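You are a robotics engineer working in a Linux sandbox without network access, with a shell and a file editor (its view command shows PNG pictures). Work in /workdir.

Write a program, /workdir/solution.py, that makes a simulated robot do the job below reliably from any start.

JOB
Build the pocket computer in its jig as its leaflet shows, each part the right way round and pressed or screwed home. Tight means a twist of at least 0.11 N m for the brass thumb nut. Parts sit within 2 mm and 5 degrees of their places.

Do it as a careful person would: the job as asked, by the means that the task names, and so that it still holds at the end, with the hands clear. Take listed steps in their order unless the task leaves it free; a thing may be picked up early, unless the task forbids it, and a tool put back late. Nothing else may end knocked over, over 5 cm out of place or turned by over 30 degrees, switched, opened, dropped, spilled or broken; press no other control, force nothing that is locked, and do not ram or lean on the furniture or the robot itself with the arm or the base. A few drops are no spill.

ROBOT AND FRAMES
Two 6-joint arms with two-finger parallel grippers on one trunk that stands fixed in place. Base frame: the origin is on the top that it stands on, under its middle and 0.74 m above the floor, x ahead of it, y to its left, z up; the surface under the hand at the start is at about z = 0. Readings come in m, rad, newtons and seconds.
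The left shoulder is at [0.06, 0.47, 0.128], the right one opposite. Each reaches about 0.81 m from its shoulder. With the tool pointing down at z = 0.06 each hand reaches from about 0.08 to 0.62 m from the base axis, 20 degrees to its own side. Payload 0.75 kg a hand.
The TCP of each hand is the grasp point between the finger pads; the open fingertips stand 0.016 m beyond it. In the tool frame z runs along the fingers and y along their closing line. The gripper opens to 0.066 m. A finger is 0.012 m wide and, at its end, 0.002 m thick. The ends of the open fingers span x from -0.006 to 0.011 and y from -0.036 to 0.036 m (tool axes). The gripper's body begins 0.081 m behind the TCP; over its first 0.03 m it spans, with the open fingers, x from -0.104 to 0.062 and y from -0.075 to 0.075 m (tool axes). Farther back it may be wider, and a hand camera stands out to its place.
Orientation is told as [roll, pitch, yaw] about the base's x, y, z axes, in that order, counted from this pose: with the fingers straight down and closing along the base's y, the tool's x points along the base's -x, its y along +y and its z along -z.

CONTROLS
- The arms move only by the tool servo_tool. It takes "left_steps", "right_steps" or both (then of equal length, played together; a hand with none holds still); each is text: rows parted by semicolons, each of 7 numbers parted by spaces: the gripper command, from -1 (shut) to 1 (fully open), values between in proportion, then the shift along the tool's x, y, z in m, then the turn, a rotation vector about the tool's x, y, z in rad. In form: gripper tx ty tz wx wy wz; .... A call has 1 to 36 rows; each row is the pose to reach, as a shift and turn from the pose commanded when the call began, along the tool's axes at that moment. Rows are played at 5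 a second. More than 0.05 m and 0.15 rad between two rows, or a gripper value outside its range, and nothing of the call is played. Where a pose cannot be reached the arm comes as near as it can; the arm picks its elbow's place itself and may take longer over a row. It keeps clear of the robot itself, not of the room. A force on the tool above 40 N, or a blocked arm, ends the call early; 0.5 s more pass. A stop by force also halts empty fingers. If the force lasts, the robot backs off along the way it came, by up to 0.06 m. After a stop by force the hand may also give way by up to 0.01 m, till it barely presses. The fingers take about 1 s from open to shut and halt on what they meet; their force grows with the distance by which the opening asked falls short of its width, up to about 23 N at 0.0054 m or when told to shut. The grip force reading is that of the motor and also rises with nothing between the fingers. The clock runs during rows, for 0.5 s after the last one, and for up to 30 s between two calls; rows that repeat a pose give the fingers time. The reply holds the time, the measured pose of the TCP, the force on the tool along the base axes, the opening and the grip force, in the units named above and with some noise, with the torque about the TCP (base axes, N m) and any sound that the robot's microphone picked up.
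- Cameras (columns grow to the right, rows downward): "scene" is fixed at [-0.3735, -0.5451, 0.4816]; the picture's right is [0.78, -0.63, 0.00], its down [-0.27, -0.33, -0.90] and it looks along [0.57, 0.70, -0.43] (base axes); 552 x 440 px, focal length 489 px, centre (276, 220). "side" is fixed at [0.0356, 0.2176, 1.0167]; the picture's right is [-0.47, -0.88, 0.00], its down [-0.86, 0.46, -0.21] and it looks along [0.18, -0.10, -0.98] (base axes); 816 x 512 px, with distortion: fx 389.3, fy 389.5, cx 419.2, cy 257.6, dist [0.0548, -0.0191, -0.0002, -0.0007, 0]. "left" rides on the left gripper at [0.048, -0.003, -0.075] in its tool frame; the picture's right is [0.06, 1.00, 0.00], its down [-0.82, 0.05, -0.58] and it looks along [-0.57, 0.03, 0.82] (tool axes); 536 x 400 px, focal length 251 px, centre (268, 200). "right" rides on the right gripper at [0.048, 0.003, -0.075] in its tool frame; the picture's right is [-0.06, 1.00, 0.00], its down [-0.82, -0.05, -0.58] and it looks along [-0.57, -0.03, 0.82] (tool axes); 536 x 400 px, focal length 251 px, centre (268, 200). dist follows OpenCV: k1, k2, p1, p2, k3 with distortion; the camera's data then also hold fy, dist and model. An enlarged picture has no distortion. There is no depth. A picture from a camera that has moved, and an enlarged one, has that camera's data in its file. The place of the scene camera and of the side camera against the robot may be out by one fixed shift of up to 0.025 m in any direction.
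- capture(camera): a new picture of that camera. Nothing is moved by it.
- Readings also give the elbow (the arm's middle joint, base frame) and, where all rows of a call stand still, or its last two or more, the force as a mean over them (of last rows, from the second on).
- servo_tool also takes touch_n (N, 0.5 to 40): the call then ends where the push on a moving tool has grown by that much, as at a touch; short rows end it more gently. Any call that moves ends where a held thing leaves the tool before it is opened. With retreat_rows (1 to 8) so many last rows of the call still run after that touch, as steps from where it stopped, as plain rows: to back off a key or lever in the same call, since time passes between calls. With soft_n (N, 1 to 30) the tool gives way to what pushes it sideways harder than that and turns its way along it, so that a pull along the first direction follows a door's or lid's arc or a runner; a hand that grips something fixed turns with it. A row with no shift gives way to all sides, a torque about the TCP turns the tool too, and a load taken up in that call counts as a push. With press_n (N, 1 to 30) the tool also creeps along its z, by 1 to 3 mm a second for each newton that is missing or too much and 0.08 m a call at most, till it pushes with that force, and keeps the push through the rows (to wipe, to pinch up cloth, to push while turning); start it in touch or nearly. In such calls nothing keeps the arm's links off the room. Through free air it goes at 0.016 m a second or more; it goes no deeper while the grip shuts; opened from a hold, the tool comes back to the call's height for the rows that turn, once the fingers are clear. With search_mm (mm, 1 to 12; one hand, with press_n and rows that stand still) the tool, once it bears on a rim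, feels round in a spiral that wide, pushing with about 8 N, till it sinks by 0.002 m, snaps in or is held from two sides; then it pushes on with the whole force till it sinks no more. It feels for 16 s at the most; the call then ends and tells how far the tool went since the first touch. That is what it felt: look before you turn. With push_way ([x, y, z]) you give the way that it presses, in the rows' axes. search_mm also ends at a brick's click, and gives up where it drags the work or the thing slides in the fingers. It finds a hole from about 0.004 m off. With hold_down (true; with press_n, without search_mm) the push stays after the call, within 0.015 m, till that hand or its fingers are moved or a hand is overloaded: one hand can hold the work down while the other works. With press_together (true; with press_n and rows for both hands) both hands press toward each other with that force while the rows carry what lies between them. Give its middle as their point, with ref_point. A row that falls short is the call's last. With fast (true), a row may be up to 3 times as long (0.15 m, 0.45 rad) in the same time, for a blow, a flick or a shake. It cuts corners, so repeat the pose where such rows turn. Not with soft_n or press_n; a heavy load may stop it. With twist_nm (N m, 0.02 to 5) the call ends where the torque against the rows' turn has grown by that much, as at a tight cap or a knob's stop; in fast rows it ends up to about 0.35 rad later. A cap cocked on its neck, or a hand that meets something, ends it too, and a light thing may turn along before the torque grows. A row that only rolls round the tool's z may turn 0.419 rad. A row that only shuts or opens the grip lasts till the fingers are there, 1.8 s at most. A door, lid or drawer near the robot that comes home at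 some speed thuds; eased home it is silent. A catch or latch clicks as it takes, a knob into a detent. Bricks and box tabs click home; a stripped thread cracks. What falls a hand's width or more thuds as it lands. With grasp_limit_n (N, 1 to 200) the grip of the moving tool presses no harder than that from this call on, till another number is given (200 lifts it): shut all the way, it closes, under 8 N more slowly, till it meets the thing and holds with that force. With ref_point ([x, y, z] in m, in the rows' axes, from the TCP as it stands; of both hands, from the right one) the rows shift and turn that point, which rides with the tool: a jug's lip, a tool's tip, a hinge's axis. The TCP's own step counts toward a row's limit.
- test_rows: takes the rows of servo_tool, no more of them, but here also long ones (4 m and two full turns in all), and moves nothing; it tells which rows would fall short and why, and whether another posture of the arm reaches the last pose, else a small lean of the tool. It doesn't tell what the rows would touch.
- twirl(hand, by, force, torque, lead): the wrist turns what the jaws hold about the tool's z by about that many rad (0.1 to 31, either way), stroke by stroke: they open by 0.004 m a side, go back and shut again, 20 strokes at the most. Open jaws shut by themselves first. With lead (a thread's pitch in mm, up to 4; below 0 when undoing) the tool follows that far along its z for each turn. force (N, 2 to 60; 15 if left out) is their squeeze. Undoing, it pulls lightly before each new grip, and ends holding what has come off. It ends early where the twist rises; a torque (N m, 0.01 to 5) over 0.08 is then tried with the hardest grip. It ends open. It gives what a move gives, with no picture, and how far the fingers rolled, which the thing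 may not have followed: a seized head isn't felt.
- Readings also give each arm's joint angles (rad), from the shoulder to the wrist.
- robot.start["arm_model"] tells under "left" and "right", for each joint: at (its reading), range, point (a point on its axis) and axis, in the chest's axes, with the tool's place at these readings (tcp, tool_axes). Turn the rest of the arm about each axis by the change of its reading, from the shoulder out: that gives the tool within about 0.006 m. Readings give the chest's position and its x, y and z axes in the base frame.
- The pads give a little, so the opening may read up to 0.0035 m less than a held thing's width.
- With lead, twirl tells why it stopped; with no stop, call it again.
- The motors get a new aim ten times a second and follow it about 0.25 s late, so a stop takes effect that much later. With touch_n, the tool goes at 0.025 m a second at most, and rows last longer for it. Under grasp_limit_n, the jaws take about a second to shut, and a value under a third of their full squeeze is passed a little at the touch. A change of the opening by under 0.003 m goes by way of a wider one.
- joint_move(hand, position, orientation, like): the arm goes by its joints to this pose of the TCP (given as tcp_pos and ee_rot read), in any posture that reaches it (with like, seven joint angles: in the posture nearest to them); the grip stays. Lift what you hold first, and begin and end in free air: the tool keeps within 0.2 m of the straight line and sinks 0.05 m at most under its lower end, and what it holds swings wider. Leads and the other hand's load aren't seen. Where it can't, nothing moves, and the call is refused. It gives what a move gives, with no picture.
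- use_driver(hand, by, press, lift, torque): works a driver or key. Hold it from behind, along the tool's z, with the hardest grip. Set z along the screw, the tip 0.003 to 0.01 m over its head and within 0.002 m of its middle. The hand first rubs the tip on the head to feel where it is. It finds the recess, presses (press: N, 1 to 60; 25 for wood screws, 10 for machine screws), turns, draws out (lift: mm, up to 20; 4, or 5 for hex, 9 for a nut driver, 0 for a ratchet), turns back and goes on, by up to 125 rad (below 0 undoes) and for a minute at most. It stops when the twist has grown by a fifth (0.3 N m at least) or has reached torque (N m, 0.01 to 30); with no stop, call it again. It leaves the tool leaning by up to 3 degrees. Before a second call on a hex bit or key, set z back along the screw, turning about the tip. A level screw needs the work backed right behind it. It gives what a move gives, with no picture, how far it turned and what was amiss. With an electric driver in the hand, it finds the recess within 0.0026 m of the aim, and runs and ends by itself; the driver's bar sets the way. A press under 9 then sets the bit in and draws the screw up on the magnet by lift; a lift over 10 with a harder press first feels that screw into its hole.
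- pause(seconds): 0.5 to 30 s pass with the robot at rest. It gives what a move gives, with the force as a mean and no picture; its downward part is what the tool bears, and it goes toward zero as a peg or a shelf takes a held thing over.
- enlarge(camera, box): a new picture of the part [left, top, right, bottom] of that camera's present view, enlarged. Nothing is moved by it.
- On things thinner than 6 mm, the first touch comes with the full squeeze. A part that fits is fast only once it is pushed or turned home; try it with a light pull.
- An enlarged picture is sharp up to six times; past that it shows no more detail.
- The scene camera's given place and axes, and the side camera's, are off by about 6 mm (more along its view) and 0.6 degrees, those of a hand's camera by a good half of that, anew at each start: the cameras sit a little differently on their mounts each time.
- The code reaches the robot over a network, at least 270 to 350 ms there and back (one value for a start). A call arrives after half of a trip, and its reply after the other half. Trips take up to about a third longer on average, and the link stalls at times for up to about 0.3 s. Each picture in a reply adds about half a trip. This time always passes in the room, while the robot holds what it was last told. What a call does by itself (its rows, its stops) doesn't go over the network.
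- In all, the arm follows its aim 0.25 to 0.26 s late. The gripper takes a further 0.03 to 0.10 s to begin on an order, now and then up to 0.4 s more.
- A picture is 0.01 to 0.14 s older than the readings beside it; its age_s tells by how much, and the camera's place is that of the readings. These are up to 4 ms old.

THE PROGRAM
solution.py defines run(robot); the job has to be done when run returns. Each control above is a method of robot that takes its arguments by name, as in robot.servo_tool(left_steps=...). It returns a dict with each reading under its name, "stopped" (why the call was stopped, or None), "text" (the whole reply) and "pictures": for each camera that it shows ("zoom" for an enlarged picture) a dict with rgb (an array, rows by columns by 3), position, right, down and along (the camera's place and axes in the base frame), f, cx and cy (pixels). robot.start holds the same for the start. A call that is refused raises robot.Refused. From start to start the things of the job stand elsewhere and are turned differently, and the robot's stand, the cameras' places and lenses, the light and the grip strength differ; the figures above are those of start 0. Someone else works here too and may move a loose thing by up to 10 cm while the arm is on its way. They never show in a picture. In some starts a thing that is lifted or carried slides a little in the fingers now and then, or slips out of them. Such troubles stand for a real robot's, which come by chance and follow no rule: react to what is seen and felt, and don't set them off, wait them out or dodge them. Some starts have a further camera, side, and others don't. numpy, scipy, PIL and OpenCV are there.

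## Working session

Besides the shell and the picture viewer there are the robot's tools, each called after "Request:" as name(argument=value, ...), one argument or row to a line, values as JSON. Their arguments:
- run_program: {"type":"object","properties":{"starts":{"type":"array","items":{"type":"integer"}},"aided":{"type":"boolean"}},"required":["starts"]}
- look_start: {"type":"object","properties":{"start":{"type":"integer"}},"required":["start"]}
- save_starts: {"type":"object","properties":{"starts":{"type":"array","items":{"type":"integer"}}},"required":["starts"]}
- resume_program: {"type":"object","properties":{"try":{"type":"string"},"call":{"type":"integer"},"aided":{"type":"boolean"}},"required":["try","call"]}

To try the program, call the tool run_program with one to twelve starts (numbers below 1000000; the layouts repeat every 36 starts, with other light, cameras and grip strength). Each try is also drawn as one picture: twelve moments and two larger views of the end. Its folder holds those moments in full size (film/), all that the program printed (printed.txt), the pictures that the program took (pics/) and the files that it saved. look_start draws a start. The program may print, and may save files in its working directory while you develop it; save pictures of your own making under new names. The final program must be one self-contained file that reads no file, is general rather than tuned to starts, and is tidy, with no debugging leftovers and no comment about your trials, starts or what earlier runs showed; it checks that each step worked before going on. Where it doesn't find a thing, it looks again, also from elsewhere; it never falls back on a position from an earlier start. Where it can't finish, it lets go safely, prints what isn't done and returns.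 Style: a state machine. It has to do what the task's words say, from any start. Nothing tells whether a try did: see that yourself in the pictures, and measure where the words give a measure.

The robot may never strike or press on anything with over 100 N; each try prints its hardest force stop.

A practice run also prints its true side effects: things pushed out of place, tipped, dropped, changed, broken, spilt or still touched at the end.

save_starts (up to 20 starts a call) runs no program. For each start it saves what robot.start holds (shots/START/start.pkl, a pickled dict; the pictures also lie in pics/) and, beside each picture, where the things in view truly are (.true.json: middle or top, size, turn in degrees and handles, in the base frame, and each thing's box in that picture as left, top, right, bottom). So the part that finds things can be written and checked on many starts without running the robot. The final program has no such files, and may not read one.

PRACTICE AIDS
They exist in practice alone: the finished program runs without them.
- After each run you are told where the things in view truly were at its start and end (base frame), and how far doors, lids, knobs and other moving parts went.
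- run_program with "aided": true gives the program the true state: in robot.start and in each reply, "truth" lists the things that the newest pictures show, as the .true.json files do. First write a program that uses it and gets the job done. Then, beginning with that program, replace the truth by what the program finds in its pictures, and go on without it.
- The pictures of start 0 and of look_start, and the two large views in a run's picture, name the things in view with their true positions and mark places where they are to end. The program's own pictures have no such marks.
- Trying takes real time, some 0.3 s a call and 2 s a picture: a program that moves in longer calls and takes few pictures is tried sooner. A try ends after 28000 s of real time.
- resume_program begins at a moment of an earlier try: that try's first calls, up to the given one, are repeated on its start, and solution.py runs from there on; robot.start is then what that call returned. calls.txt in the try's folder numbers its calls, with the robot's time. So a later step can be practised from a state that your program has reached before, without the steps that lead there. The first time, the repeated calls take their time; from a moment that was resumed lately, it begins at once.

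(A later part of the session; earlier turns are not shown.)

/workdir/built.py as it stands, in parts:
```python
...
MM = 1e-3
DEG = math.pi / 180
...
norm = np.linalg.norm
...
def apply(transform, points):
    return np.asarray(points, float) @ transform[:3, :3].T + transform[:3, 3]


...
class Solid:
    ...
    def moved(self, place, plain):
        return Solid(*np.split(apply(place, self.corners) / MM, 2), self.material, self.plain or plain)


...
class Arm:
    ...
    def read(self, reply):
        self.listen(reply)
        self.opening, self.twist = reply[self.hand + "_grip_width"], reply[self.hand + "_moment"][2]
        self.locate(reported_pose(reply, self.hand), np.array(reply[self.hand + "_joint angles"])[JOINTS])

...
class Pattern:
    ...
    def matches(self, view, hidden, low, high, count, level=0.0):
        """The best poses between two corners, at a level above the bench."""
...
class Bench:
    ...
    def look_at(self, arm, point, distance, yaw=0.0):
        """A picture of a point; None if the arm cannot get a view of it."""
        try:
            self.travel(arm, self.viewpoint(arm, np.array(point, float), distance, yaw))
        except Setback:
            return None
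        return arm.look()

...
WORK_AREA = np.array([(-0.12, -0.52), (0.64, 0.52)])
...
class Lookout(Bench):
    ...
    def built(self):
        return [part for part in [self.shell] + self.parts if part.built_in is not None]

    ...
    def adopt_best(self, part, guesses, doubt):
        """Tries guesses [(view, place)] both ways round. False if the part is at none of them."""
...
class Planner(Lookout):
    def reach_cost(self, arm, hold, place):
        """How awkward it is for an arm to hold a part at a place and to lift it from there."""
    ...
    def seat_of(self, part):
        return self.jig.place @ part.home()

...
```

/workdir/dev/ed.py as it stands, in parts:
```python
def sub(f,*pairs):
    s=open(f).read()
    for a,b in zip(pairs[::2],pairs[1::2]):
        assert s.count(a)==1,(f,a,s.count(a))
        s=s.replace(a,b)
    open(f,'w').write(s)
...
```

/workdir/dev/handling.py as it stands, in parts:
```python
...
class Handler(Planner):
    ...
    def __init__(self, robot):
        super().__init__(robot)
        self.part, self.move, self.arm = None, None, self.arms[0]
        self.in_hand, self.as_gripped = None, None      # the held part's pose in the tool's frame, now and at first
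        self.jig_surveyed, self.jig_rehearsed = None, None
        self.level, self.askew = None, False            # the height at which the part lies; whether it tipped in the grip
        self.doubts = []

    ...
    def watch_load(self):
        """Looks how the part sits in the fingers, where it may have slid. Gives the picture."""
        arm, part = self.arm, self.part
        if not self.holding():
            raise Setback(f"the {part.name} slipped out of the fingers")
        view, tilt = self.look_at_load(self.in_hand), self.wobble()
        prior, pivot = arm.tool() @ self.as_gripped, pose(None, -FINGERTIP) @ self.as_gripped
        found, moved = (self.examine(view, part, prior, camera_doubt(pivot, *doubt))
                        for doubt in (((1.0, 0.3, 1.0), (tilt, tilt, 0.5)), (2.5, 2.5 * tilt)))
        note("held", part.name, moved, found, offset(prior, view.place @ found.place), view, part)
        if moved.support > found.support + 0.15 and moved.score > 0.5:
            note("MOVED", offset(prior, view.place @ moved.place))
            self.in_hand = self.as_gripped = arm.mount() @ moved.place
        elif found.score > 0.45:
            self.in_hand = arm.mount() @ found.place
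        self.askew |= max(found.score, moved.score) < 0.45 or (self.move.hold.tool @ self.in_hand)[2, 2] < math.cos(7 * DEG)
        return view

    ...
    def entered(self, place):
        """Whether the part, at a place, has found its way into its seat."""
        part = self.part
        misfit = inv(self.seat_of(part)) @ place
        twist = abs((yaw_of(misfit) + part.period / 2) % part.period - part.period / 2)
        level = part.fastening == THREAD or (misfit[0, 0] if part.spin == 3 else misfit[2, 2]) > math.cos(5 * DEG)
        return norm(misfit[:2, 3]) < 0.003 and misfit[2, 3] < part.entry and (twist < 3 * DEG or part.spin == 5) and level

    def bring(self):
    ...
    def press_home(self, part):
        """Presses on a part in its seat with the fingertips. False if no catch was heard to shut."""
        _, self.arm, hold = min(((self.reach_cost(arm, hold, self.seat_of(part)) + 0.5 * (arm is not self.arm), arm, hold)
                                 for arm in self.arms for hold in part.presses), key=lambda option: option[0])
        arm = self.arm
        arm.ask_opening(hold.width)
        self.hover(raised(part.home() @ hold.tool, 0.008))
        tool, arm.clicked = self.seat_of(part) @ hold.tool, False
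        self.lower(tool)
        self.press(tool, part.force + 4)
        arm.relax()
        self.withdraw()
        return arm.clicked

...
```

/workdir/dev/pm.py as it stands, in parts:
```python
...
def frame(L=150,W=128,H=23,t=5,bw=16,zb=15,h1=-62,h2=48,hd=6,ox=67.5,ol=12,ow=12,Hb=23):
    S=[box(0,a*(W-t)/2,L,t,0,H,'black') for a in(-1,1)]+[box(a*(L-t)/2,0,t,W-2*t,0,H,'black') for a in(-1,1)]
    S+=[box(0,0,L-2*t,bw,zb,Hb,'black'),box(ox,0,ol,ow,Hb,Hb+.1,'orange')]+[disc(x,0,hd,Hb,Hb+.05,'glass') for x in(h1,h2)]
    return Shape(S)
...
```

```bash
cd /workdir; sed -n 770,1130p built.py
```

```text
        weight = np.array([1, 1, 1, 0.01, 0.01, 0.05])
        for free in ([1, 3, 4, 5], [0, 1, 3, 4, 5], [1, 2, 3, 4, 5], [0, 1, 2, 3, 4, 5]):
            change = np.zeros(6)
            change[free] = np.linalg.lstsq(jacobian[:, free] * weight[:, None], miss * weight, rcond=None)[0]
            if norm((miss - jacobian @ change)[3:5]) < tilt:
                break
        return self.posture + change * (abs(change) * norm(jacobian[:3], axis=0) + 0.06 * abs(change) > 0.08 * MM)


# ---------------------------------------------------------------------------- finding things


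def shades(rgb):
    """Logarithmic brightness and two measures of hue."""
    opponent = rgb @ OPPONENT.T
    return np.concatenate([np.log(opponent[..., :1] + 20), opponent[..., 1:] / (opponent[..., :1] + 25)], -1)


def resemblance(shade, material, shadow=0.15):
    """How much shades look like a material that may lie in a shadow of some depth, from 0 to 1."""
    expected = shades(np.array(COLOURS[material], np.float32))
    saturation = norm(expected[1:])
    along = expected[1:] / saturation if saturation > 0.01 else np.array([1, 0], np.float32)
    brighter, hue = shade[..., 0] - expected[0], shade[..., 1:] - 0.8 * expected[1:]
    brighter = brighter - np.clip(brighter, -shadow, 0)
    distance = ((brighter / 0.3) ** 2 + (hue @ along / (0.06 + 0.2 * saturation)) ** 2
                + (hue @ (along[::-1] * (1, -1)) / (0.07 + 0.12 * saturation)) ** 2)
    return (1 / (1 + (distance / 4) ** 3)).astype(np.float32)


class Pattern:
    """A shape as seen from above, for finding it in a picture that is mapped onto the bench."""

    def __init__(self, shape, period):
        self.radius = norm(shape.corners[:, :2], axis=1).max()
        self.cell = np.clip(self.radius / 14, 1.3 * MM, 3 * MM)
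        self.half = int((self.radius + 0.012) / self.cell) + 1
        axis = np.arange(-self.half, self.half + 1) * self.cell
        x, y = np.meshgrid(axis, axis)
        depth, _, solid, _ = cast([(shape, pose(np.diag([1.0, -1, -1]), (0, 0, 5)))],
                                  np.c_[x.ravel() / 5, -y.ravel() / 5, np.ones(x.size)])
        self.height = np.median(5 - depth[solid >= 0])
        material = np.array([s.material for s in shape.solids] + ["table"])[solid].reshape(x.shape)
        gap = cv2.distanceTransform((material == "table").astype(np.uint8), cv2.DIST_L2, 3) * self.cell
        masks = {name: material == name for name in set(material.ravel()) - {"table"}}
        self.materials = sorted(masks, key=lambda name: -masks[name].sum())[:3]
        shares = np.array([masks[name].sum() for name in self.materials]) ** 0.5
        layers = [masks[name] / masks[name].sum() * 0.65 * share / shares.sum()
                  for name, share in zip(self.materials, shares)]
        rim = (gap > 0.002 + 0.15 * self.height) & (gap < 0.008 + 0.3 * self.height)
        self.materials.append("table")
        self.layers = np.dstack(layers + [0.35 * rim / rim.sum()]).astype(np.float32)
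        count = max(1, int(period * self.radius / (2.5 * self.cell)))
        self.yaws = np.arange(count) * period / count

    def matches(self, view, hidden, low, high, count, level=0.0):
        """The best poses between two corners, at a level above the bench."""
        x, y = np.meshgrid(*[np.arange(a - self.half * self.cell, b + self.half * self.cell, self.cell)
                             for a, b in zip(low, high)])
        pixels = view.project(apply(inv(view.place), np.dstack([x, y, np.full_like(x, level + self.height)])))
        seen = view.shows(pixels, 0) & (sample(hidden, pixels / 4)[..., 0] < 0.5)
        if seen.sum() < 50:
            return []
        left, top, width, height = cv2.boundingRect(seen.astype(np.uint8))
        crop = np.s_[max(top - self.half, 0):top + height + self.half, max(left - self.half, 0):left + width + self.half]
        x, y, pixels, seen = x[crop], y[crop], pixels[crop], seen[crop]
        if min(x.shape) <= 2 * self.half:
            return []
        shade = shades(sample(view.rgb, pixels))
        maps = np.dstack([np.where(seen, resemblance(shade, name), np.float32(0.35)) for name in self.materials])
        scores = np.array([cv2.matchTemplate(maps, cv2.warpAffine(
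            self.layers, cv2.getRotationMatrix2D((self.half, self.half), -yaw / DEG, 1), self.layers.shape[:2]),
            cv2.TM_CCORR) for yaw in self.yaws])
        best, found = scores.max(0), []
        while len(found) < count and best.max() > 0.5:
            row, column = np.unravel_index(best.argmax(), best.shape)
            middle = row + self.half, column + self.half
            yaw = self.yaws[scores[:, row, column].argmax()]
            found.append((best.max(), flat_pose(x[middle], y[middle], level, yaw)))
            cv2.circle(best, (int(column), int(row)), int(0.7 * self.radius / self.cell), 0, -1)
        return found


def hidden_pixels(view, bodies):
    """Where bodies cover the picture, at a quarter of its size."""
    columns, rows = np.meshgrid(*[np.arange(0, size, 4) for size in view.size])
    covered = cast(bodies, view.rays(np.c_[columns.ravel(), rows.ravel()]))[1] >= 0
    return covered.reshape(rows.shape).astype(np.float32)


def likeness(view, shape, place, others):
    """How well the picture has the shape's colours, and what share of the shape is in sight."""
    outline = view.project(apply(place, shape.corners))
    low, high = np.maximum(outline.min(0), -view.size), np.minimum(outline.max(0), 2 * view.size)
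    step = max(math.sqrt(max(np.prod(high - low), 1) / 4000), 0.7)
    pixels = np.dstack(np.meshgrid(*[np.arange(a, b, step) for a, b in zip(low, high)])).reshape(-1, 2)
    depth, _, solid, _ = cast([(shape, place)], view.rays(pixels))
    shown = np.flatnonzero((solid >= 0) & view.shows(pixels, 0))
    shown = shown[cast(others, view.rays(pixels[shown]))[0] > depth[shown]]
    if len(shown) < 10:
        return 0.0, 0.0
    shade = shades(sample(view.rgb, pixels[shown]))
    material = np.array([s.material for s in shape.solids])[solid[shown]]
    names, counts = np.unique(material, return_counts=True)
    shadow = np.interp(place[2, 3], (0.12, 0.22), (0.8, 0.15))       # the hand's own
    means = [resemblance(shade[material == name], name, shadow).mean() + 0.1 for name in names]
    weights = counts ** 0.5 * np.minimum(counts * step ** 2 / 60, 1)
    return math.exp(np.average(np.log(means), weights=weights)) - 0.1, len(shown) / (solid >= 0).sum()


def facing(view, shape, place, others):
    """From 1 where a shape's orange or red mark shows on the expected side, to -1 where it shows on the other."""
    marks = [solid for solid in shape.solids if solid.material in ("orange", "red")]
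    if not marks:
        return 1.0
    middle = np.r_[marks[0].corners.mean(0)[:2], marks[0].corners[:, 2].max()]
    patch = middle + np.array([(x, y, 0) for x in range(-3, 4) for y in range(-3, 4)]) * MM
    votes = []
    for side in (1, -1):
        points = apply(place, patch * (side, side, 1))
        pixels = view.project(points)
        if view.shows(pixels).all() and (cast(others, view.rays(pixels))[0] > points[:, 2]).all():
            rgb = sample(view.rgb, pixels)
            redness = np.percentile((rgb[:, 0] - rgb[:, 2]) / (rgb.mean(1) + 25), 85)
            votes.append(side * np.clip((redness - 0.42) / 0.12, -1, 1))
    return np.mean(votes) if votes else 0.0


# ---------------------------------------------------------------------------- the bench

HAND_SPHERES = np.array([(0, y, -88, 30) for y in (-55, -27, 0, 27, 55)] + [
    (48, 0, -82, 18), (-80, 0, -108, 32), (-45, 0, -112, 26), (0, 0, -135, 35), (0, 0, -185, 40)]) * MM
FINGER_SPHERES = np.array([(2, 18, -48, 26), (3, 9, -14, 15), (4, 3, 9, 7)]) * MM
GUARD_SPHERES = np.array([(0, -41, -41, 144), (0, 41, -41, 144), (-66, 0, -98, 131), (-7, 0, -150, 196)]) * MM
MAST = [((0, 0, 0), (0, 0, 0.02), 0.044), ((0, 0, 0.02), (0, 0, 0.07), 0.034), ((0, 0, 0.08), (-0.17, 0, 0.55), 0.021)]
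NEIGHBOURS = np.array([[(437, 95, 0), (600, 215, 42)], [(437, 160, 0), (600, 215, 78)], [(490, 235, 0), (900, 430, 270)],
                       [(-900, 55, 0), (-530, 300, 270)]]) * MM      # boxes round the bench's other gear, from the jig
SIGHT_LINE = np.array([-0.24, 0.0, 0.97])       # in the tool's frame: the camera's clear view past the fingers
ARM_ERRORS = np.r_[np.array([1.8, 0.5, 0.5, 3.5, 2.5, 2.0]) * DEG, [4 * MM] * 3, [0.3 * DEG] * 3, [2 * MM] * 3]


def upright(x, y, z, yaw=0.0):
    """The tool's pose with the fingers straight down."""
    return flat_pose(x, y, z, yaw) @ pose(TOOL_DOWN)


def raised(place, height):
    return pose(None, UP * height) @ place


def camera_doubt(place, shift_mm, turn_deg):
    """Covariance of a thing's pose in a camera's frame that comes from not knowing the camera's pose."""
    carry = adjoint(inv(place))
    return carry @ spread(shift_mm, turn_deg) @ carry.T


def segment_distance(points, start, end):
    start, way = np.array(start), np.subtract(end, start)
    return norm(points - start - np.clip((points - start) @ way / (way @ way), 0, 1)[:, None] * way, axis=1)


class Thing:
    """Something on the bench; `period` is the turn after which it looks the same."""

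    def __init__(self, name, shape, period=2 * math.pi):
        self.name, self.shape, self.period = name, shape, period
        self.pattern = Pattern(shape, period)
        self.place = None


class Bench:
    """What is known of the workplace, and safe motion and seeing within it."""

    def __init__(self, robot):
        self.arms = [Arm(robot, "left"), Arm(robot, "right")]
        self.jig = Thing("jig", Shape(jig_shape().solids + shell_shape().solids))
        self.leaflet = Thing("leaflet", leaflet_shape())
        self.sightings, self.finger_fits = [], []

    # -- moving safely

    def clearance(self, arm, posture, opening=OPEN, load=None, floor=-1.0):
        """How far a hand and the points that it carries are from anything tall and from the robot's own guard."""
        tool, joints, _ = arm.chain.forward(posture + arm.errors[:6])
        fingers = FINGER_SPHERES + (0, opening / 2, 0, 0)
        spheres = np.vstack([HAND_SPHERES, fingers, fingers * (1, -1, 1, 1)])
        if load is not None:
            spheres = np.vstack([spheres, np.c_[load, np.zeros(len(load))]])
        centres, foot = apply(tool, spheres[:, :3]), joints[1] * (1, 1, 0)
        rods = MAST + [(foot, joints[1], 0.07), (joints[1], joints[2], 0.03)]
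        gaps = [segment_distance(centres, start, end) - radius for start, end, radius in rods]
        gaps += [np.maximum(norm(centres[:, :2] - foot[:2], axis=1) - 0.105, centres[:, 2] - 0.03), centres[:, 2] - floor]
        guard = norm(apply(tool, GUARD_SPHERES[:, :3]) - foot - 0.034 * UP, axis=1) - GUARD_SPHERES[:, 3]
        if self.jig.place is not None:
            points = apply(inv(self.jig.place), centres)
            gaps += [norm(points - np.clip(points, low, high), axis=1) for low, high in NEIGHBOURS]
        if self.leaflet.place is None:
            gaps.append(np.maximum((0.44 - centres[:, 0]) * 0.866 + centres[:, 2] * 0.5, centres[:, 2] - 0.27))
        else:
            x, y, z = apply(inv(self.leaflet.place), centres).T
            gaps.append(norm(np.maximum([z * 0.5 - y * 0.866, abs(x) - 0.21, z - 0.265, y - 0.2], 0), axis=0))
        return min((np.min(gaps, 0) - spheres[:, 3]).min(), guard.min())

    def route(self, arm, goal, load=None):
        """Postures that lead to a goal over the parts and clear of the mast and the leaflet."""
        start = arm.posture
        height = max(arm.tool()[2, 3], arm.tool(goal)[2, 3], 0.12)
        hub = arm.solve(upright(0.25, 0.22 * arm.side, min(height, 0.24)))
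        routes = [[goal], [np.r_[start[:5], goal[5]], goal], [np.r_[goal[:5], start[5]], goal],
                  [np.r_[hub[:5], (start[5] + goal[5]) / 2], goal],
                  [np.r_[hub[:5], start[5]], np.r_[hub[:5], goal[5]], goal]]

        def room(postures):
            return min(self.clearance(arm, posture, arm.opening, load, 0.035) for posture in postures)

        enough = min(0.02, room([start, goal]) - 0.002)
        return max(routes, key=lambda way: min(enough, room(np.vstack(
            [np.linspace(a, b, 14) for a, b in zip([start] + way, way)]))))

    def travel(self, arm, goal, load=None):
        """Takes a hand to a posture, after moving the other one out of its way."""
        if goal is None:
            raise Blocked(f"a place is out of the {arm.hand} arm's reach")
        other = self.arms[arm is self.arms[0]]
        if other.tool()[1, 3] * other.side < 0.34 and not self.parking(arm, goal):
            self.park(other)
        arm.glide(self.route(arm, goal, load))

    def parking(self, arm, goal):
        return arm.tool(goal)[1, 3] * arm.side > 0.34 and arm.tool(goal)[2, 3] > 0.19

    def park(self, arm):
        goal = arm.solve(upright(0.26, 0.38 * arm.side, 0.2))
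        self.travel(arm, goal)

    def viewpoint(self, arm, point, distance, yaw=0.0):
        """A posture from which the camera has a clear view of a point, as nearly from above as it can."""
        outward = point[:2] - arm.chain.points[0, :2]
        axis = np.r_[outward[1], -outward[0], 0] / norm(outward)
        for lean in (0, 12, 24, 36, 48):
            for swing in (0, 30, -30, 60, -60, 90, -90, 135, -135, 180):
                rotation = turn(axis * lean * DEG) @ upright(0, 0, 0, yaw + swing * DEG)[:3, :3]
                posture = arm.solve(pose(rotation, point - rotation @ (arm.mount()[:3, 3] + SIGHT_LINE * distance)))
                if posture is not None and self.clearance(arm, posture, floor=0.035) > 0.02:
                    return posture
        return None

    def look_at(self, arm, point, distance, yaw=0.0):
        """A picture of a point; None if the arm cannot get a view of it."""
        try:
            self.travel(arm, self.viewpoint(arm, np.array(point, float), distance, yaw))
        except Setback:
            return None
        return arm.look()

    # -- calibration

    def sight_jig(self, arm, view):
        """Fits the jig in a picture and improves the arm's calibration with it. False if it is not there."""
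        shape = self.jig.shape
        if any(sighting[0] is arm for sighting in self.sightings):
            guesses = [self.jig.place]
        else:
            matches = self.jig.pattern.matches(view, hidden_pixels(view, [view.fingers]), (0.1, -0.25), (0.4, 0.25), 3)
            guesses = [place @ flat_pose(0, 0, 0, yaw) for _, place in matches for yaw in (0, math.pi)]
        priors = [inv(view.place) @ guess for guess in guesses]
        fits = [fit([view], shape, prior, camera_doubt(prior, 3, 1) + spread((5, 5, 12), 3), [view.fingers])
                for prior in priors]
        best = max(fits, key=lambda found: found.support, default=None)
        if best is None or best.support < 0.72 or best.count < 120:
            return False
        if self.jig.place is None:
            seen = view.place @ best.place
            self.jig.place = flat_pose(*seen[:2, 3], 0, yaw_of(seen))
        self.sightings.append((arm, view.posture, best))
        self.calibrate()
        return True

    def sight_fingers(self, arm, view):
        """Fits the fingertips in a picture, which tells where the camera sits on the hand."""
        shape, place = view.fingers
        found = fit([view], shape, place, spread(3.5, 0.15))
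        if found.support > 0.6:
            self.finger_fits.append((arm, found))

    def calibrate(self):
        """Solves for the errors of both arms and the jig's place from all sightings."""
        prior = np.r_[ARM_ERRORS, ARM_ERRORS, 1, 1, 1] ** -2.0
        for _ in range(4):
            normal = np.diag(prior)
            pull = -prior * np.r_[self.arms[0].errors, self.arms[1].errors, 0, 0, 0]
            terms = []
            for arm, posture, found in self.sightings:
                _, points, axes = arm.chain.forward(posture + arm.errors[:6])
                tool, to_jig = arm.tool(posture), adjoint(inv(self.jig.place))
                twists = np.c_[np.cross(points + arm.errors[12:], axes), axes].T
                effect = -to_jig @ np.c_[twists, adjoint(tool), np.eye(6, 3)]
                terms.append((arm, effect, np.eye(6)[:, [0, 1, 5]],
                              pose_step(inv(self.jig.place) @ tool @ arm.mount() @ found.place),
                              4 * found.covariance + camera_doubt(found.place, 0.3, 0.08)))
            for arm, found in self.finger_fits:
                terms.append((arm, -np.eye(6, 15, 6), np.zeros((6, 3)), pose_step(arm.mount() @ found.place),
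                              4 * found.covariance + spread(0.1, (1, 1, 0.1))))
            for arm, effect, jig_effect, miss, covariance in terms:
                jacobian = np.c_[effect * (arm is self.arms[0]), effect * (arm is self.arms[1]), jig_effect]
                normal += jacobian.T @ inv(covariance) @ jacobian
                pull += jacobian.T @ inv(covariance) @ miss
            change = np.linalg.solve(normal, pull)
            for arm, part in zip(self.arms, (change[:15], change[15:30])):
                arm.errors += part
            self.jig.place = self.jig.place @ flat_pose(change[30], change[31], 0, change[32])

    def learn_arm(self, arm):
        """Calibrates an arm by looking at the jig from several sides."""
        first = (0.24, 0.04, 0) if self.jig.place is None else self.jig.place[:3, 3]
        for point in (first, (0.2, 0.12, 0), (0.2, -0.12, 0), (0.3, 0.0, 0)):
            view = self.look_at(arm, point, 0.33)
            if view is not None:
                self.sight_fingers(arm, view)
                view.fingers = (view.fingers[0], inv(arm.mount()))
                if self.sight_jig(arm, view):
                    break
        else:
            raise Setback("the jig was not found")
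        seen = 0
        for shift, distance, yaw in ((0.12, 0.3, 0), (0.0, 0.21, 80), (0.09, 0.22, 10), (-0.03, 0.2, -80), (0, 0.2, 0)):
            view = self.look_at(arm, self.jig.place[:3, 3] + (0, shift * arm.side, 0), distance, yaw * DEG)
            if view is not None:
                self.sight_fingers(arm, view)
                seen += self.sight_jig(arm, view)
        if seen < 3:
            raise Setback(f"the {arm.hand} camera could not make out the jig")

    def survey(self, arm, attempt=0):
        """Pictures of an arm's half of the bench, from other places at each attempt."""
        lanes, distance, yaw = (((0.22,), 0.34, 0), ((0.1, 0.32), 0.27, 30), ((0.14, 0.36), 0.3, -60))[attempt % 3]
        points = [(x, lane * arm.side, 0) for way, lane in zip((1, -1), lanes) for x in np.linspace(0, 0.55, 6)[::way]]
        return [view for view in (self.look_at(arm, point, distance, yaw * DEG) for point in points) if view is not None]


# ---------------------------------------------------------------------------- the parts and their seats

LOOSE, SNAP, THREAD = "loose", "snap", "thread"
ANY_WAY = 15 * DEG
TILTS = (0, 10, -10, 20, -20, 30, -30)


class Hold:
    """A way to hold a part: the tool's pose in the part's frame, and the width between the fingers."""

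    def __init__(self, height, yaw, width, tilt, shift=0):
        rotation, lean = turn((0, tilt * DEG, 0)) @ TOOL_DOWN, math.sin(tilt * DEG)
        tip = np.array([-6.4 * lean, 0, height + 5 * abs(lean)]) * MM       # a leaning pad touches with its low corner
        self.tool = flat_pose(shift * MM, 0, 0, yaw * DEG) @ pose(rotation, tip - rotation @ FINGERTIP)
        self.width, self.tilt, self.cost = width * MM, tilt, (tilt / 12) ** 2
        self.opening = min(self.width + 0.010, OPEN)
        self.grounded = height == 0


class Part(Thing):
    """A part of the computer. Lengths are in mm.
```

```bash
cd /workdir; sed -n 1130,1515p built.py
```

```text
    """A part of the computer. Lengths are in mm.

    It rests on `base`, at the place `seat` in the jig. It is still free at the height `rim` above its seat, has
    found its way in below the height `entry`, and comes down `aside` to pass what stands next to the seat. Below
    the height `snug` its catch may have a hold on it, so that lifting it would take the work along.
    Each grip, and the place to press on it, is the height of the fingertips, the yaw of the tool and the width
    between the fingers. Spare grips, which have a shift along the part as well, only serve to move it on the
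    bench. A catch takes less than `force`. A landmark helps to place other parts once it is in."""

    def __init__(self, name, shape, base, seat, fastening=LOOSE, rim=0.0, entry=0.0, aside=0.0, snug=0.8, grips=(),
                 spares=(), press=None, force=0, period=2 * math.pi, repeat=0.0, landmark=True):
        super().__init__(name, shape, period)
        self.base, self.seat, self.fastening = base, flat_pose(*np.array(seat) * MM), fastening
        self.rim, self.entry, self.aside, self.snug, self.repeat = np.array([rim, entry, aside, snug, repeat]) * MM
        self.force, self.landmark, self.small = force, landmark, self.pattern.radius < 0.022
        self.holds = [Hold(height, yaw + flip, width, tilt) for height, yaw, width in grips
                      for flip in (0, 180) for tilt in TILTS]
        self.spares = [Hold(height, yaw + flip, width, tilt, side * shift) for height, yaw, width, shift in spares
                       for side in (SIDES if shift else (0,)) for flip in (0, 180) for tilt in TILTS]
        self.presses = [Hold(press[0], press[1] + flip, press[2], 0) for flip in (0, 180) if press]
        self.spin = 5 if period == ANY_WAY else None        # the turn that cannot be seen, as an index into a step
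        self.play = spread((5, 5, 3), (0.7, 0.7, 4))        # how far it may be from where it was seen from afar
        self.built_in, self.doubt, self.not_at = None, None, []

    def narrowed(self, doubt):
        """A covariance without the turn that cannot be seen on a round part."""
        doubt = doubt.copy()
        if self.spin is not None:
            doubt[self.spin], doubt[:, self.spin], doubt[self.spin, self.spin] = 0, 0, 1e-10
        return doubt

    def turns(self):
        """The turns that leave the part as it is."""
        return [flat_pose(0, 0, 0, yaw) for yaw in np.arange(0, 6.28, self.period)]

    def home(self):
        """Its seat in the jig, as its base really lies."""
        return self.base.built_in @ inv(self.base.seat) @ self.seat

    def covers(self, other):
        """Whether this part, in its seat, hides all of another one."""
        corners = apply(inv(self.seat) @ other.seat, other.shape.corners)
        return (other.seat[2, 3] < self.seat[2, 3] and (corners[:, :2] > self.shape.low[:2]).all()
                and (corners[:, :2] < self.shape.high[:2]).all())

    def rests_on(self, other):
        return self is other or (self.base is not None and self.base.rests_on(other))


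def kit():
    """The back shell, and after it the parts in the leaflet's order."""
    shell = Part("back shell", shell_shape(), None, (0, 0, 0))
    shell.built_in = shell.seat
    board = Part("main board", board_shape(), shell, (0, 30, 12.9), LOOSE, 7.5, 2,
                 grips=[(0, 0, 50)], spares=[(0, 0, 50, 28)])
    processor = Part("processor module", processor_shape(), board, (-28, 27, 14.9), SNAP, 3, 5,
                     grips=[(1.5, 90, 44)], press=(4.8, 90, 35), force=10,
                     spares=[(1.5, 0, 30, 0), (1.5, 0, 30, 12), (0, 56, 52, 0), (0, -56, 52, 0)])
    sink = Part("copper heat sink", sink_shape(), board, (-28, 27, 21), SNAP, 3.5, 5,
                grips=[(1.5, 0, 28), (1.5, 90, 28)], press=(10, 0, 11), force=10, period=90 * DEG, landmark=False)
    speaker = Part("round speaker", speaker_shape(), board, (30, 27, 14.9), LOOSE, 4, 1.8,
                   grips=[(6, 90, 28)], period=ANY_WAY, landmark=False)
    cells = [Part("lithium cell", cell_shape(), shell, (x, -33, 11.4), SNAP, 15, 10.5, snug=9,
                  grips=[(3.5, 0, 18)], spares=[(3.5, 90, 49.5, 0), (3.5, 0, 18, 14)], press=(18, 90, 24), force=18,
                  landmark=False) for x in (-28, 28)]
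    for cell in cells:
        cell.spin, cell.play = 3, spread((5, 5, 4), (0, 8, 5))
    frame = Part("middle frame", frame_shape(), shell, (0, 0, 8.9), LOOSE, 15, 1.8,
                 grips=[(17, 0, 16)], spares=[(17, 0, 16, 25)])
    nuts = [Part("brass thumb nut", nut_shape(), shell, (x, 0, 31.9), THREAD, 9.5, 6.8,
                 grips=[(0, 0, 15)], period=ANY_WAY, landmark=False) for x in STUDS]
    screen = Part("screen unit", screen_shape(), frame, (0, 36, 27.9), SNAP, 4.5, 6, 3,
                  grips=[(7, 0, 56)], spares=[(4, 0, 56, 25)], press=(11, 0, 50), force=28)
    keyboard = Part("keyboard unit", keyboard_shape(), frame, (0, -36, 27.9), SNAP, 4.5, 6, -3,
                    grips=[(7.3, 0, 56)], spares=[(4, 0, 56, 25)], press=(11, 0, 50), force=28, repeat=11)
    return [shell, board, processor, sink, speaker, *cells, frame, *nuts, screen, keyboard]


# ---------------------------------------------------------------------------- keeping track of the parts

WORK_AREA = np.array([(-0.12, -0.52), (0.64, 0.52)])
LEAFLET_SLOPE = np.array([0, 0.5, 0.866])


def ruling(views, places):
    """How clearly the leaflet's thin lines and the dark pictures between them show, for each of its possible places."""
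    rows = [(x, 0, 0) + LEAFLET_SLOPE * h for h in (6, 93, 180, 267) for x in np.linspace(-190, 190, 20)]
    columns = [(x, 0, 0) + LEAFLET_SLOPE * h for x in np.linspace(-201, 201, 5) for h in np.linspace(15, 260, 16)]
    lines = np.array(rows + columns) * MM
    across = np.array([LEAFLET_SLOPE] * len(rows) + [(1, 0, 0)] * len(columns)) * 4 * MM
    pictures = np.array([(x + dx, 0, 0) + LEAFLET_SLOPE * (h + dh) for x in (-151, -50, 50, 151) for h in (42, 129, 216)
                         for dx in (-15, 0, 15) for dh in (-8, 8)]) * MM
    total = np.zeros(len(places))
    for view in views:
        grey = np.log(cv2.GaussianBlur(view.image[..., 0], (0, 0), 0.7).clip(1) + 10)
        grey[cv2.resize(hidden_pixels(view, [view.fingers]), view.size) > 0] = 0
        grey[[0, -1]], grey[:, [0, -1]] = 0, 0
        seen = inv(view.place) @ places
        rotations, shifts = seen[:, :3, :3].transpose(0, 2, 1), seen[:, None, :3, 3]
        left, line, right, picture = (sample(grey, view.project(points @ rotations + shifts))[..., 0]
                                      for points in (lines - across, lines, lines + across, pictures))
        darker, lighter = np.minimum(left, right), np.maximum(left, right)
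        total += ((np.clip(darker - line, 0, 0.04) - np.clip(line - lighter, 0, 0.04)) * (darker > 4.9)).sum(1) / 0.04
        total += (np.clip((5.0 - picture) / 0.15, -1, 1) * (picture > 2.5)).sum(1)
    return total


def merged(parts, frame=np.eye(4)):
    """The solids of built-in parts, in a frame that is given in the jig's."""
    return [solid.moved(inv(frame) @ part.built_in, not part.landmark) for part in parts for solid in part.shape.solids]


class Lookout(Bench):
    """Finds the parts and follows them from picture to picture."""

    def __init__(self, robot):
        super().__init__(robot)
        self.shell, *self.parts = kit()
        self.plate, self.rack = jig_shape(), rack_shape()
        self.feet = [(foot_shape(), flat_pose(*arm.chain.points[0, :2])) for arm in self.arms]
        self.rebuild()

    def built(self):
        return [part for part in [self.shell] + self.parts if part.built_in is not None]

    def rebuild(self):
        self.assembly = Shape(self.plate.solids + merged(self.built()))

    def bodies(self, without=None):
        """The shapes and places of all that is known to lie on the bench."""
        bodies = [(self.assembly, self.jig.place), (self.rack, self.jig.place)]
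        bodies += [(part.shape, part.place) for part in self.parts if part.place is not None and part is not without]
        return bodies + [(self.leaflet.shape, self.leaflet.place)] * (self.leaflet.place is not None)

    def scenery(self, view, without=None):
        """All that may hide something in a picture."""
        bodies = self.bodies(without) + self.feet
        return [(shape, inv(view.place) @ place) for shape, place in bodies] + [view.fingers]

    def find_leaflet(self, views):
        """Searches the space behind the jig for the leaflet, ever closer round the best places so far."""
        random = np.random.default_rng(0)
        trials = random.uniform((-0.2, 0.16, -12 * DEG), (0.2, 0.3, 12 * DEG), (8000, 3))
        for width in (1.0, 0.7, 0.4, 0.2, 0.1):
            places = np.array([self.jig.place @ flat_pose(x, y, 0, yaw) for x, y, yaw in trials])
            scores = ruling(views, places)
            best = trials[np.argsort(-scores)[:int(60 * width)]]
            trials = random.choice(best, 1500) + random.normal(size=(1500, 3)) * (8 * MM, 6 * MM, 2 * DEG) * width
        if scores.max() > 100:
            self.leaflet.place = places[scores.argmax()]

    # -- loose parts

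    def rate(self, view, part, found, others):
        """Gives a fit its score for the part being there, from 0 to 1."""
        like, shown = likeness(view, part.shape, found.place, others)
        found.facing = facing(view, part.shape, found.place, others)
        found.score = (math.sqrt(found.support * like) * min(1.0, shown / 0.25, found.count / 10)
                       * np.interp(found.facing, (-1, 0, 1), (0.6, 0.9, 1)))
        return found

    def examine(self, view, part, place, doubt):
        """Fits a part near a place. Rows of like features are also tried one feature further on."""
        others, doubt = self.scenery(view, part), part.narrowed(doubt)
        views, prior = [view] + view.close_ups, inv(view.place) @ place
        fits = [fit(views, part.shape, prior, doubt, others)]
        if view.close_ups:
            fits.append(refine(views, part.shape, prior, prior, doubt, others))
        if part.repeat and doubt[0, 0] > (0.2 * part.repeat) ** 2:
            starts = [fits[0].place @ flat_pose(side * part.repeat, 0) for side in SIDES]
            fits += [refine([view], part.shape, start, start, doubt, others) for start in starts]
        return max((self.rate(view, part, found, others) for found in fits), key=lambda found: found.score)

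    def resting_level(self, part):
        """The height of the flat surface on which a loose part lies; None if it lies across things."""
        from_above = inv(upright(*part.place[:2, 3], 5))
        points = apply(from_above @ part.place, 0.6 * part.shape.corners)
        depth = cast([(shape, from_above @ place) for shape, place in self.bodies(part)], points / points[:, 2:])[0]
        levels = 5 - np.minimum(depth, 5)
        flat = np.ptp(levels) < 0.5 * MM and abs(levels[0] - part.place[2, 3]) < 0.006
        return levels[0] if flat else None

    def adopt(self, view, part, found):
        part.place, part.doubt = view.place @ found.place, 4 * found.covariance + spread(0.05, 0.01)

    def adopt_best(self, part, guesses, doubt):
        """Tries guesses [(view, place)] both ways round. False if the part is at none of them."""
        results = [(self.examine(view, part, place @ flat_pose(0, 0, 0, flip), doubt), view)
                   for view, place in guesses for flip in ((0, math.pi) if part.period > math.pi else (0,))]
        found, view = max(results, key=lambda result: result[0].score, default=(None, None))
        if found is None:
            return False
        if found.score > 0.6:
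            self.adopt(view, part, found)
        return found.score > 0.6

    def discover(self, part, views):
        """Searches pictures for a part that lies on the bench."""
        candidates = []
        for view in views:
            hidden = hidden_pixels(view, [body for body in self.scenery(view, part) if body[0] is not self.rack])
            middle = view.place[:2, 3] + 0.12 * view.place[:2, 2]
            low, high = np.maximum(middle - 0.3, WORK_AREA[0]), np.minimum(middle + 0.3, WORK_AREA[1])
            if (low < high).all():
                candidates += [(score, view, place) for score, place in part.pattern.matches(view, hidden, low, high, 2)]
        taken = [other.place[:2, 3] for other in self.parts if other is not part and other.place is not None]
        candidates = [c for c in candidates if all(norm(c[2][:2, 3] - spot) > 0.014 for spot in taken + part.not_at[-1:])]
        return self.adopt_best(part, [c[1:] for c in sorted(candidates, key=lambda c: -c[0])[:5]], part.play)

    def discover_fallen(self, part, view, last):
        """Searches a picture for a part that may lie askew on other things, near the pose where it was lost."""
        hidden, (x, y, z) = hidden_pixels(view, [view.fingers]), last[:3, 3]
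        levels = np.arange(0.002, min(z + 0.008, 0.05), 0.008)
        matches = [match for level in levels
                   for match in part.pattern.matches(view, hidden, last[:2, 3] - 0.08, last[:2, 3] + 0.08, 2, level)]
        places = [flat_pose(x, y, level, yaw_of(last)) for level in levels]
        places += [place for _, place in sorted(matches, key=lambda match: -match[0])[:8]]
        twins = [self.jig.place @ other.built_in for other in self.built() if other.name == part.name]
        twins += [other.place for other in self.parts if other.name == part.name and other.place is not None]
        places = [place for place in places if all(norm(place[:2, 3] - twin[:2, 3]) > 0.014 for twin in twins)]
        return self.adopt_best(part, [(view, place) for place in places], spread(4, (9, 9, 6)))

    # -- the assembly

    def sight_assembly(self, view, expected, shift_mm, turn_deg, load=()):
        """Where a picture shows the jig with all that is built in; None if it does not."""
        prior = inv(view.place) @ expected
        others = [view.fingers] + [(shape, inv(view.place) @ place) for shape, place in load]
        found = fit([view], self.assembly, prior, camera_doubt(prior, shift_mm, turn_deg), others)
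        return view.place @ found.place if found.support > 0.55 else None

    def sight_base(self, view, jig, base):
        """Follows the little that a built-in part, with all that rests on it, has shifted in the jig."""
        riders = [part for part in self.built() if part.rests_on(base)]
        rest = Shape(self.plate.solids + merged([part for part in self.built() if part not in riders]))
        shape, seen = Shape(merged(riders, base.built_in)), inv(view.place) @ jig
        prior = seen @ base.built_in
        found = fit([view], shape, prior, spread((0.6, 0.6, 0.01), (0.01, 0.01, 0.4)), [view.fingers, (rest, seen)])
        if found.support > 0.6:
            change = inv(seen) @ found.place @ inv(base.built_in)
            for part in riders:
                part.built_in = change @ part.built_in
            self.rebuild()


# ---------------------------------------------------------------------------- choosing hand and hold

CARRY_HEIGHT = 0.06
RELAY_COST = 2.5


class Move:
    """One hand's way of taking a part to its seat or, as a relay, to a spot on the bench."""

    def __init__(self, arm, hold, source, target, cost, relay=False):
        self.arm, self.hold, self.source, self.target, self.cost, self.relay = arm, hold, source, target, cost, relay


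def affordable(options):
    """The options whose first item, the cost, is finite; the cheapest first."""
    return sorted((option for option in options if option[0] < math.inf), key=lambda option: option[0])


def finger_points(opening):
    """Points on the outside of both fingers, in the tool's frame."""
    return np.array([(x, side * (opening / MM / 2 + y), 16 - h) for side in SIDES for h in (0, 4, 8, 14, 20, 28, 40)
                     for x in (-1.3 - 0.35 * h, 3.7, 8.7 + 0.19 * h) for y in (0, 1.7 + 0.465 * h)]) * MM


class Planner(Lookout):

    def reach_cost(self, arm, hold, place):
        """How awkward it is for an arm to hold a part at a place and to lift it from there."""
        tool = place @ hold.tool
        posture = arm.solve(tool)
        above = None if posture is None else arm.solve(raised(tool, CARRY_HEIGHT + 0.015 - place[2, 3]))
        if above is None or max(abs(posture[5]), abs(above[5])) > 2.9:
            return math.inf
        room = min(self.clearance(arm, each, hold.opening) for each in (posture, above))
        if room < -0.004:
            return math.inf
        return (max(0.02 - room, 0) / 0.008) ** 2 + (max(0.8 - above[ELBOW], 0) / 0.25) ** 2

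    def crowd_cost(self, part, hold, place):
        """How near the open fingers come to the part's neighbours."""
        points = apply(place @ hold.tool, finger_points(hold.opening))
        gap = min(shape.distance(apply(inv(at), points), 0.005) for shape, at in self.bodies(part))
        return ((0.005 - gap) / 0.002) ** 2

    def take_cost(self, arm, part, hold, place):
        cost = self.reach_cost(arm, hold, place)
        return cost + self.crowd_cost(part, hold, place) if cost < math.inf else cost

    def seat_of(self, part):
        return self.jig.place @ part.home()

    def takes(self, part, arm, hold, place):
        """The cheapest way of taking a part that lies at a place with a hold: its cost and the part's pose."""
        return min(((self.take_cost(arm, part, hold, place @ twist), place @ twist) for twist in part.turns()),
                   key=lambda option: option[0])

    def on_stud(self, part):
        misfit = inv(self.seat_of(part)) @ part.place
        return part.fastening == THREAD and norm(misfit[:2, 3]) < 0.007 and misfit[2, 3] > -0.01

    def plan(self, part, views):
        """The next move of a part: to its seat, or else to a free spot from which it can go there."""
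        seat = self.seat_of(part)
        endings = affordable((hold.cost + self.reach_cost(arm, hold, seat), arm, hold)
                             for arm in self.arms for hold in part.holds if part.fastening != THREAD or not hold.tilt)
        if not endings:
            raise Setback(f"no hand can reach the seat of the {part.name}")
        if self.on_stud(part):
            _, arm, hold = min(endings, key=lambda option: option[0] - option[1].solve(seat @ option[2].tool)[ELBOW])
            return Move(arm, hold, seat, seat, 0.0)
        best = Move(None, None, None, None, math.inf)
        for cost, arm, hold in endings:
            if cost < best.cost:
                take, source = self.takes(part, arm, hold, part.place)
                if cost + take < best.cost:
                    best = Move(arm, hold, source, seat, cost + take)
        if best.cost > RELAY_COST + endings[0][0]:
            best = self.plan_relay(part, endings, views, best)
        if best.arm is None:
            raise Setback(f"no hand can take the {part.name}")
        return best

    def plan_relay(self, part, endings, views, best):
        options = ((self.takes(part, arm, hold, part.place), arm, hold)
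                   for arm in self.arms for hold in part.holds + part.spares)
        starts = affordable((cost + 0.3 * hold.cost + (hold in part.spares), arm, hold, source)
                            for (cost, source), arm, hold in options)[:6]
        if not starts:
            return best
        floor = RELAY_COST + starts[0][0] + endings[0][0]
        for spot_cost, spot in self.free_spots(part, views, starts[0][1], endings[0][1]):
            if floor + spot_cost > best.cost - 0.2:
                break
            first = min(((cost + self.take_cost(arm, part, hold, spot), arm, hold, source)
                         for cost, arm, hold, source in starts), key=lambda option: option[0])
            if first[0] < math.inf:
                second = min(cost + self.take_cost(arm, part, hold, spot) for cost, arm, hold in endings[:6])
                total = RELAY_COST + spot_cost + first[0] + second
                if total < best.cost:
                    best = Move(*first[1:], spot, total, relay=True)
        return best

    def free_spots(self, part, views, giver, taker, count=150):
        """Poses on the bench where a part would lie clear of everything, those in easy reach first."""
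        cell = 0.004
        x, y = np.meshgrid(*[np.arange(low, high, cell) for low, high in WORK_AREA.T])
        floor = np.dstack([x, y, np.zeros_like(x)])
        bare = np.zeros(x.shape, bool)
        for view in views:
            seen = apply(inv(view.place), floor)
            pixels = view.project(seen)
            shade = shades(sample(view.rgb, pixels))
            bare |= (view.shows(pixels) & (norm(seen, axis=2) < 1.35 * view.place[2, 3]) & (shade[..., 0] > 4.95)
                     & (norm(shade[..., 1:], axis=2) < 0.08))
        bare = bare.astype(np.uint8)
        for shape, place in self.bodies(part):
            outline = cv2.convexHull(np.rint((apply(place, shape.corners)[:, :2] - WORK_AREA[0]) / cell).astype(np.int32))
            cv2.fillConvexPoly(bare, outline, 0)
        bare[(x < 0.06) & (abs(y) < 0.15)] = 0
        room = cv2.distanceTransform(bare, cv2.DIST_L2, 5) * cell
        footprint = np.array([(a, b, 0) for a in np.linspace(part.shape.low[0], part.shape.high[0], 9)
                              for b in np.linspace(part.shape.low[1], part.shape.high[1], 7)])
        centres = floor[::3, ::3][room[::3, ::3] > 0.015]
        stretch = np.max([norm(centres[:, :2] - arm.chain.points[0, :2], axis=1) for arm in (giver, taker)], 0)
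        awkward = ((np.maximum(stretch - 0.52, 0) / 0.06) ** 2 + (np.maximum(0.15 - norm(centres, axis=1), 0) / 0.04) ** 2
                   + norm(centres - self.jig.place[:3, 3], axis=1))
        spots = []
        for yaw in np.arange(12) * 30 * DEG:
            points = centres[:, None] + apply(flat_pose(0, 0, 0, yaw), footprint)
            gap = sample(room, (points[..., :2] - WORK_AREA[0]) / cell)[..., 0].min(1)
            cost = (np.maximum(0.025 - gap, 0) / 0.012) ** 2 + awkward
            spots += [(c, flat_pose(*centre, yaw)) for c, centre in zip(cost[gap > 0.007], centres[gap > 0.007])]
        spots = affordable(spots)
        return [spots[rank] for rank in np.arange(count) ** 2 // 20 + np.arange(count) if rank < len(spots)]


# ---------------------------------------------------------------------------- taking and placing

AIMS = np.array([(0, 0), (0, 0), (0, 1), (0, -1), (1, 0), (-1, 0), (0, 0), (1, 1.5), (-1, -1.5), (-1, 1.5), (1, -1.5)]) * MM
PRESS_FORCES = (7, 10, 14, 18, 23, 28)
STROKE = 2.7            # the wrist runs a nut down from minus this angle to plus this angle
```

```bash
cd /workdir/dev; python - <<'E'
from ed import *
sub('finder.py',
'''        crop = np.s_[max(top - self.half, 0):top + height + self.half, max(left - self.half, 0):left + width + self.half]
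''','''        crop = np.s_[max(top - self.half, 0):top + height + self.half,
                     max(left - self.half, 0):left + width + self.half]
''')
sub('bench.py',
'''NEIGHBOURS = np.array([[(437, 95, 0), (600, 215, 42)], [(437, 160, 0), (600, 215, 78)], [(490, 235, 0), (900, 430, 270)],
                       [(-900, 55, 0), (-530, 300, 270)]]) * MM      # boxes round the bench's other gear, from the jig
''','''# Boxes round the bench's other gear, in the jig's frame.
NEIGHBOURS = np.array([[(437, 95, 0), (600, 215, 42)], [(437, 160, 0), (600, 215, 78)],
                       [(490, 235, 0), (900, 430, 270)], [(-900, 55, 0), (-530, 300, 270)]]) * MM
''',
'''        gaps += [np.maximum(norm(centres[:, :2] - foot[:2], axis=1) - 0.105, centres[:, 2] - 0.03), centres[:, 2] - floor]
''','''        gaps.append(np.maximum(norm(centres[:, :2] - foot[:2], axis=1) - 0.105, centres[:, 2] - 0.03))
        gaps.append(centres[:, 2] - floor)
''',
'''        return [view for view in (self.look_at(arm, point, distance, yaw * DEG) for point in points) if view is not None]
''','''        views = [self.look_at(arm, point, distance, yaw * DEG) for point in points]
        return [view for view in views if view is not None]
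''')
sub('seeing.py',
'''                candidates += [(score, view, place) for score, place in part.pattern.matches(view, hidden, low, high, 2)]
''','''                matches = part.pattern.matches(view, hidden, low, high, 2)
                candidates += [(score, view, place) for score, place in matches]
''',
'''        candidates = [c for c in candidates if all(norm(c[2][:2, 3] - spot) > 0.014 for spot in taken + part.not_at[-1:])]
        return self.adopt_best(part, [c[1:] for c in sorted(candidates, key=lambda c: -c[0])[:5]], part.play)
''','''        guesses = [(view, place) for _, view, place in sorted(candidates, key=lambda candidate: -candidate[0])
                   if all(norm(place[:2, 3] - spot) > 0.014 for spot in taken + part.not_at[-1:])]
        return self.adopt_best(part, guesses[:5], part.play)
''')
sub('planner.py',
'''            outline = cv2.convexHull(np.rint((apply(place, shape.corners)[:, :2] - WORK_AREA[0]) / cell).astype(np.int32))
            cv2.fillConvexPoly(bare, outline, 0)
''','''            corners = np.rint((apply(place, shape.corners)[:, :2] - WORK_AREA[0]) / cell).astype(np.int32)
            cv2.fillConvexPoly(bare, cv2.convexHull(corners), 0)
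''',
'''        awkward = ((np.maximum(stretch - 0.52, 0) / 0.06) ** 2 + (np.maximum(0.15 - norm(centres, axis=1), 0) / 0.04) ** 2
''','''        awkward = ((np.maximum(stretch - 0.52, 0) / 0.06) ** 2
                   + (np.maximum(0.15 - norm(centres, axis=1), 0) / 0.04) ** 2
''')
sub('handling.py',
'''AIMS = np.array([(0, 0), (0, 0), (0, 1), (0, -1), (1, 0), (-1, 0), (0, 0), (1, 1.5), (-1, -1.5), (-1, 1.5), (1, -1.5)]) * MM
''','''AIMS = np.array([(0, 0), (0, 0), (0, 1), (0, -1), (1, 0), (-1, 0),
                 (0, 0), (1, 1.5), (-1, -1.5), (-1, 1.5), (1, -1.5)]) * MM      # round a seat, one for each attempt
''',
'''        self.level, self.askew = None, False            # the height at which the part lies; whether it tipped in the grip
''','''        self.level, self.askew = None, False            # the height at which it lies; whether it tipped in the grip
''',
'''        self.askew |= max(found.score, moved.score) < 0.45 or (self.move.hold.tool @ self.in_hand)[2, 2] < math.cos(7 * DEG)
''','''        tipped = (self.move.hold.tool @ self.in_hand)[2, 2] < math.cos(7 * DEG)
        self.askew |= tipped or max(found.score, moved.score) < 0.45
''',
'''        return norm(misfit[:2, 3]) < 0.003 and misfit[2, 3] < part.entry and (twist < 3 * DEG or part.spin == 5) and level
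''','''        square = twist < 3 * DEG or part.spin == 5
        return norm(misfit[:2, 3]) < 0.003 and misfit[2, 3] < part.entry and square and level
''',
'''        _, self.arm, hold = min(((self.reach_cost(arm, hold, self.seat_of(part)) + 0.5 * (arm is not self.arm), arm, hold)
                                 for arm in self.arms for hold in part.presses), key=lambda option: option[0])
        arm = self.arm
''','''        options = [(self.reach_cost(arm, hold, self.seat_of(part)) + 0.5 * (arm is not self.arm), arm, hold)
                   for arm in self.arms for hold in part.presses]
        _, arm, hold = min(options, key=lambda option: option[0])
        self.arm = arm
''')
sub('arm.py','''        self.opening, self.twist = reply[self.hand + "_grip_width"], reply[self.hand + "_moment"][2]
''','''        self.opening = reply[self.hand + "_grip_width"]
''')
E
cd /workdir; python build.py; awk 'length>120{print NR": "length": "$0}' built.py
python - <<'E'
import ast,re,collections
src=open('/workdir/built.py').read(); t=ast.parse(src)
loads=collections.Counter(); stores={}
for n in ast.walk(t):
    if isinstance(n,ast.Name):
        if isinstance(n.ctx,ast.Load): loads[n.id]+=1
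        else: stores.setdefault(n.id,n.lineno)
    elif isinstance(n,ast.Attribute):
        if isinstance(n.ctx,ast.Load): loads[n.attr]+=1
        else: stores.setdefault(n.attr,n.lineno)
    elif isinstance(n,(ast.FunctionDef,ast.ClassDef)): stores.setdefault(n.name,n.lineno)
    elif isinstance(n,ast.arg): stores.setdefault(n.arg,n.lineno)
print('unused',[(k,v) for k,v in stores.items() if not loads[k] and not k.startswith(('on_','__'))])
# per-function unused locals
for f in ast.walk(t):
    if isinstance(f,ast.FunctionDef):
        L={n.id for n in ast.walk(f) if isinstance(n,ast.Name) and isinstance(n.ctx,ast.Load)}
        S={n.id for n in ast.walk(f) if isinstance(n,ast.Name) and not isinstance(n.ctx,ast.Load)}|{a.arg for a in f.args.args}
        H={h.name for h in ast.walk(f) if isinstance(h,ast.ExceptHandler) and h.name}
        u=(S|H)-L-{'_','self'}
        if u: print(f.name,f.lineno,u)
E
```

```text
/workdir/built.py 2139 lines; longest 120 over 120: 0
unused [('_', 321)]
run_down 1893 {'stop'}
```

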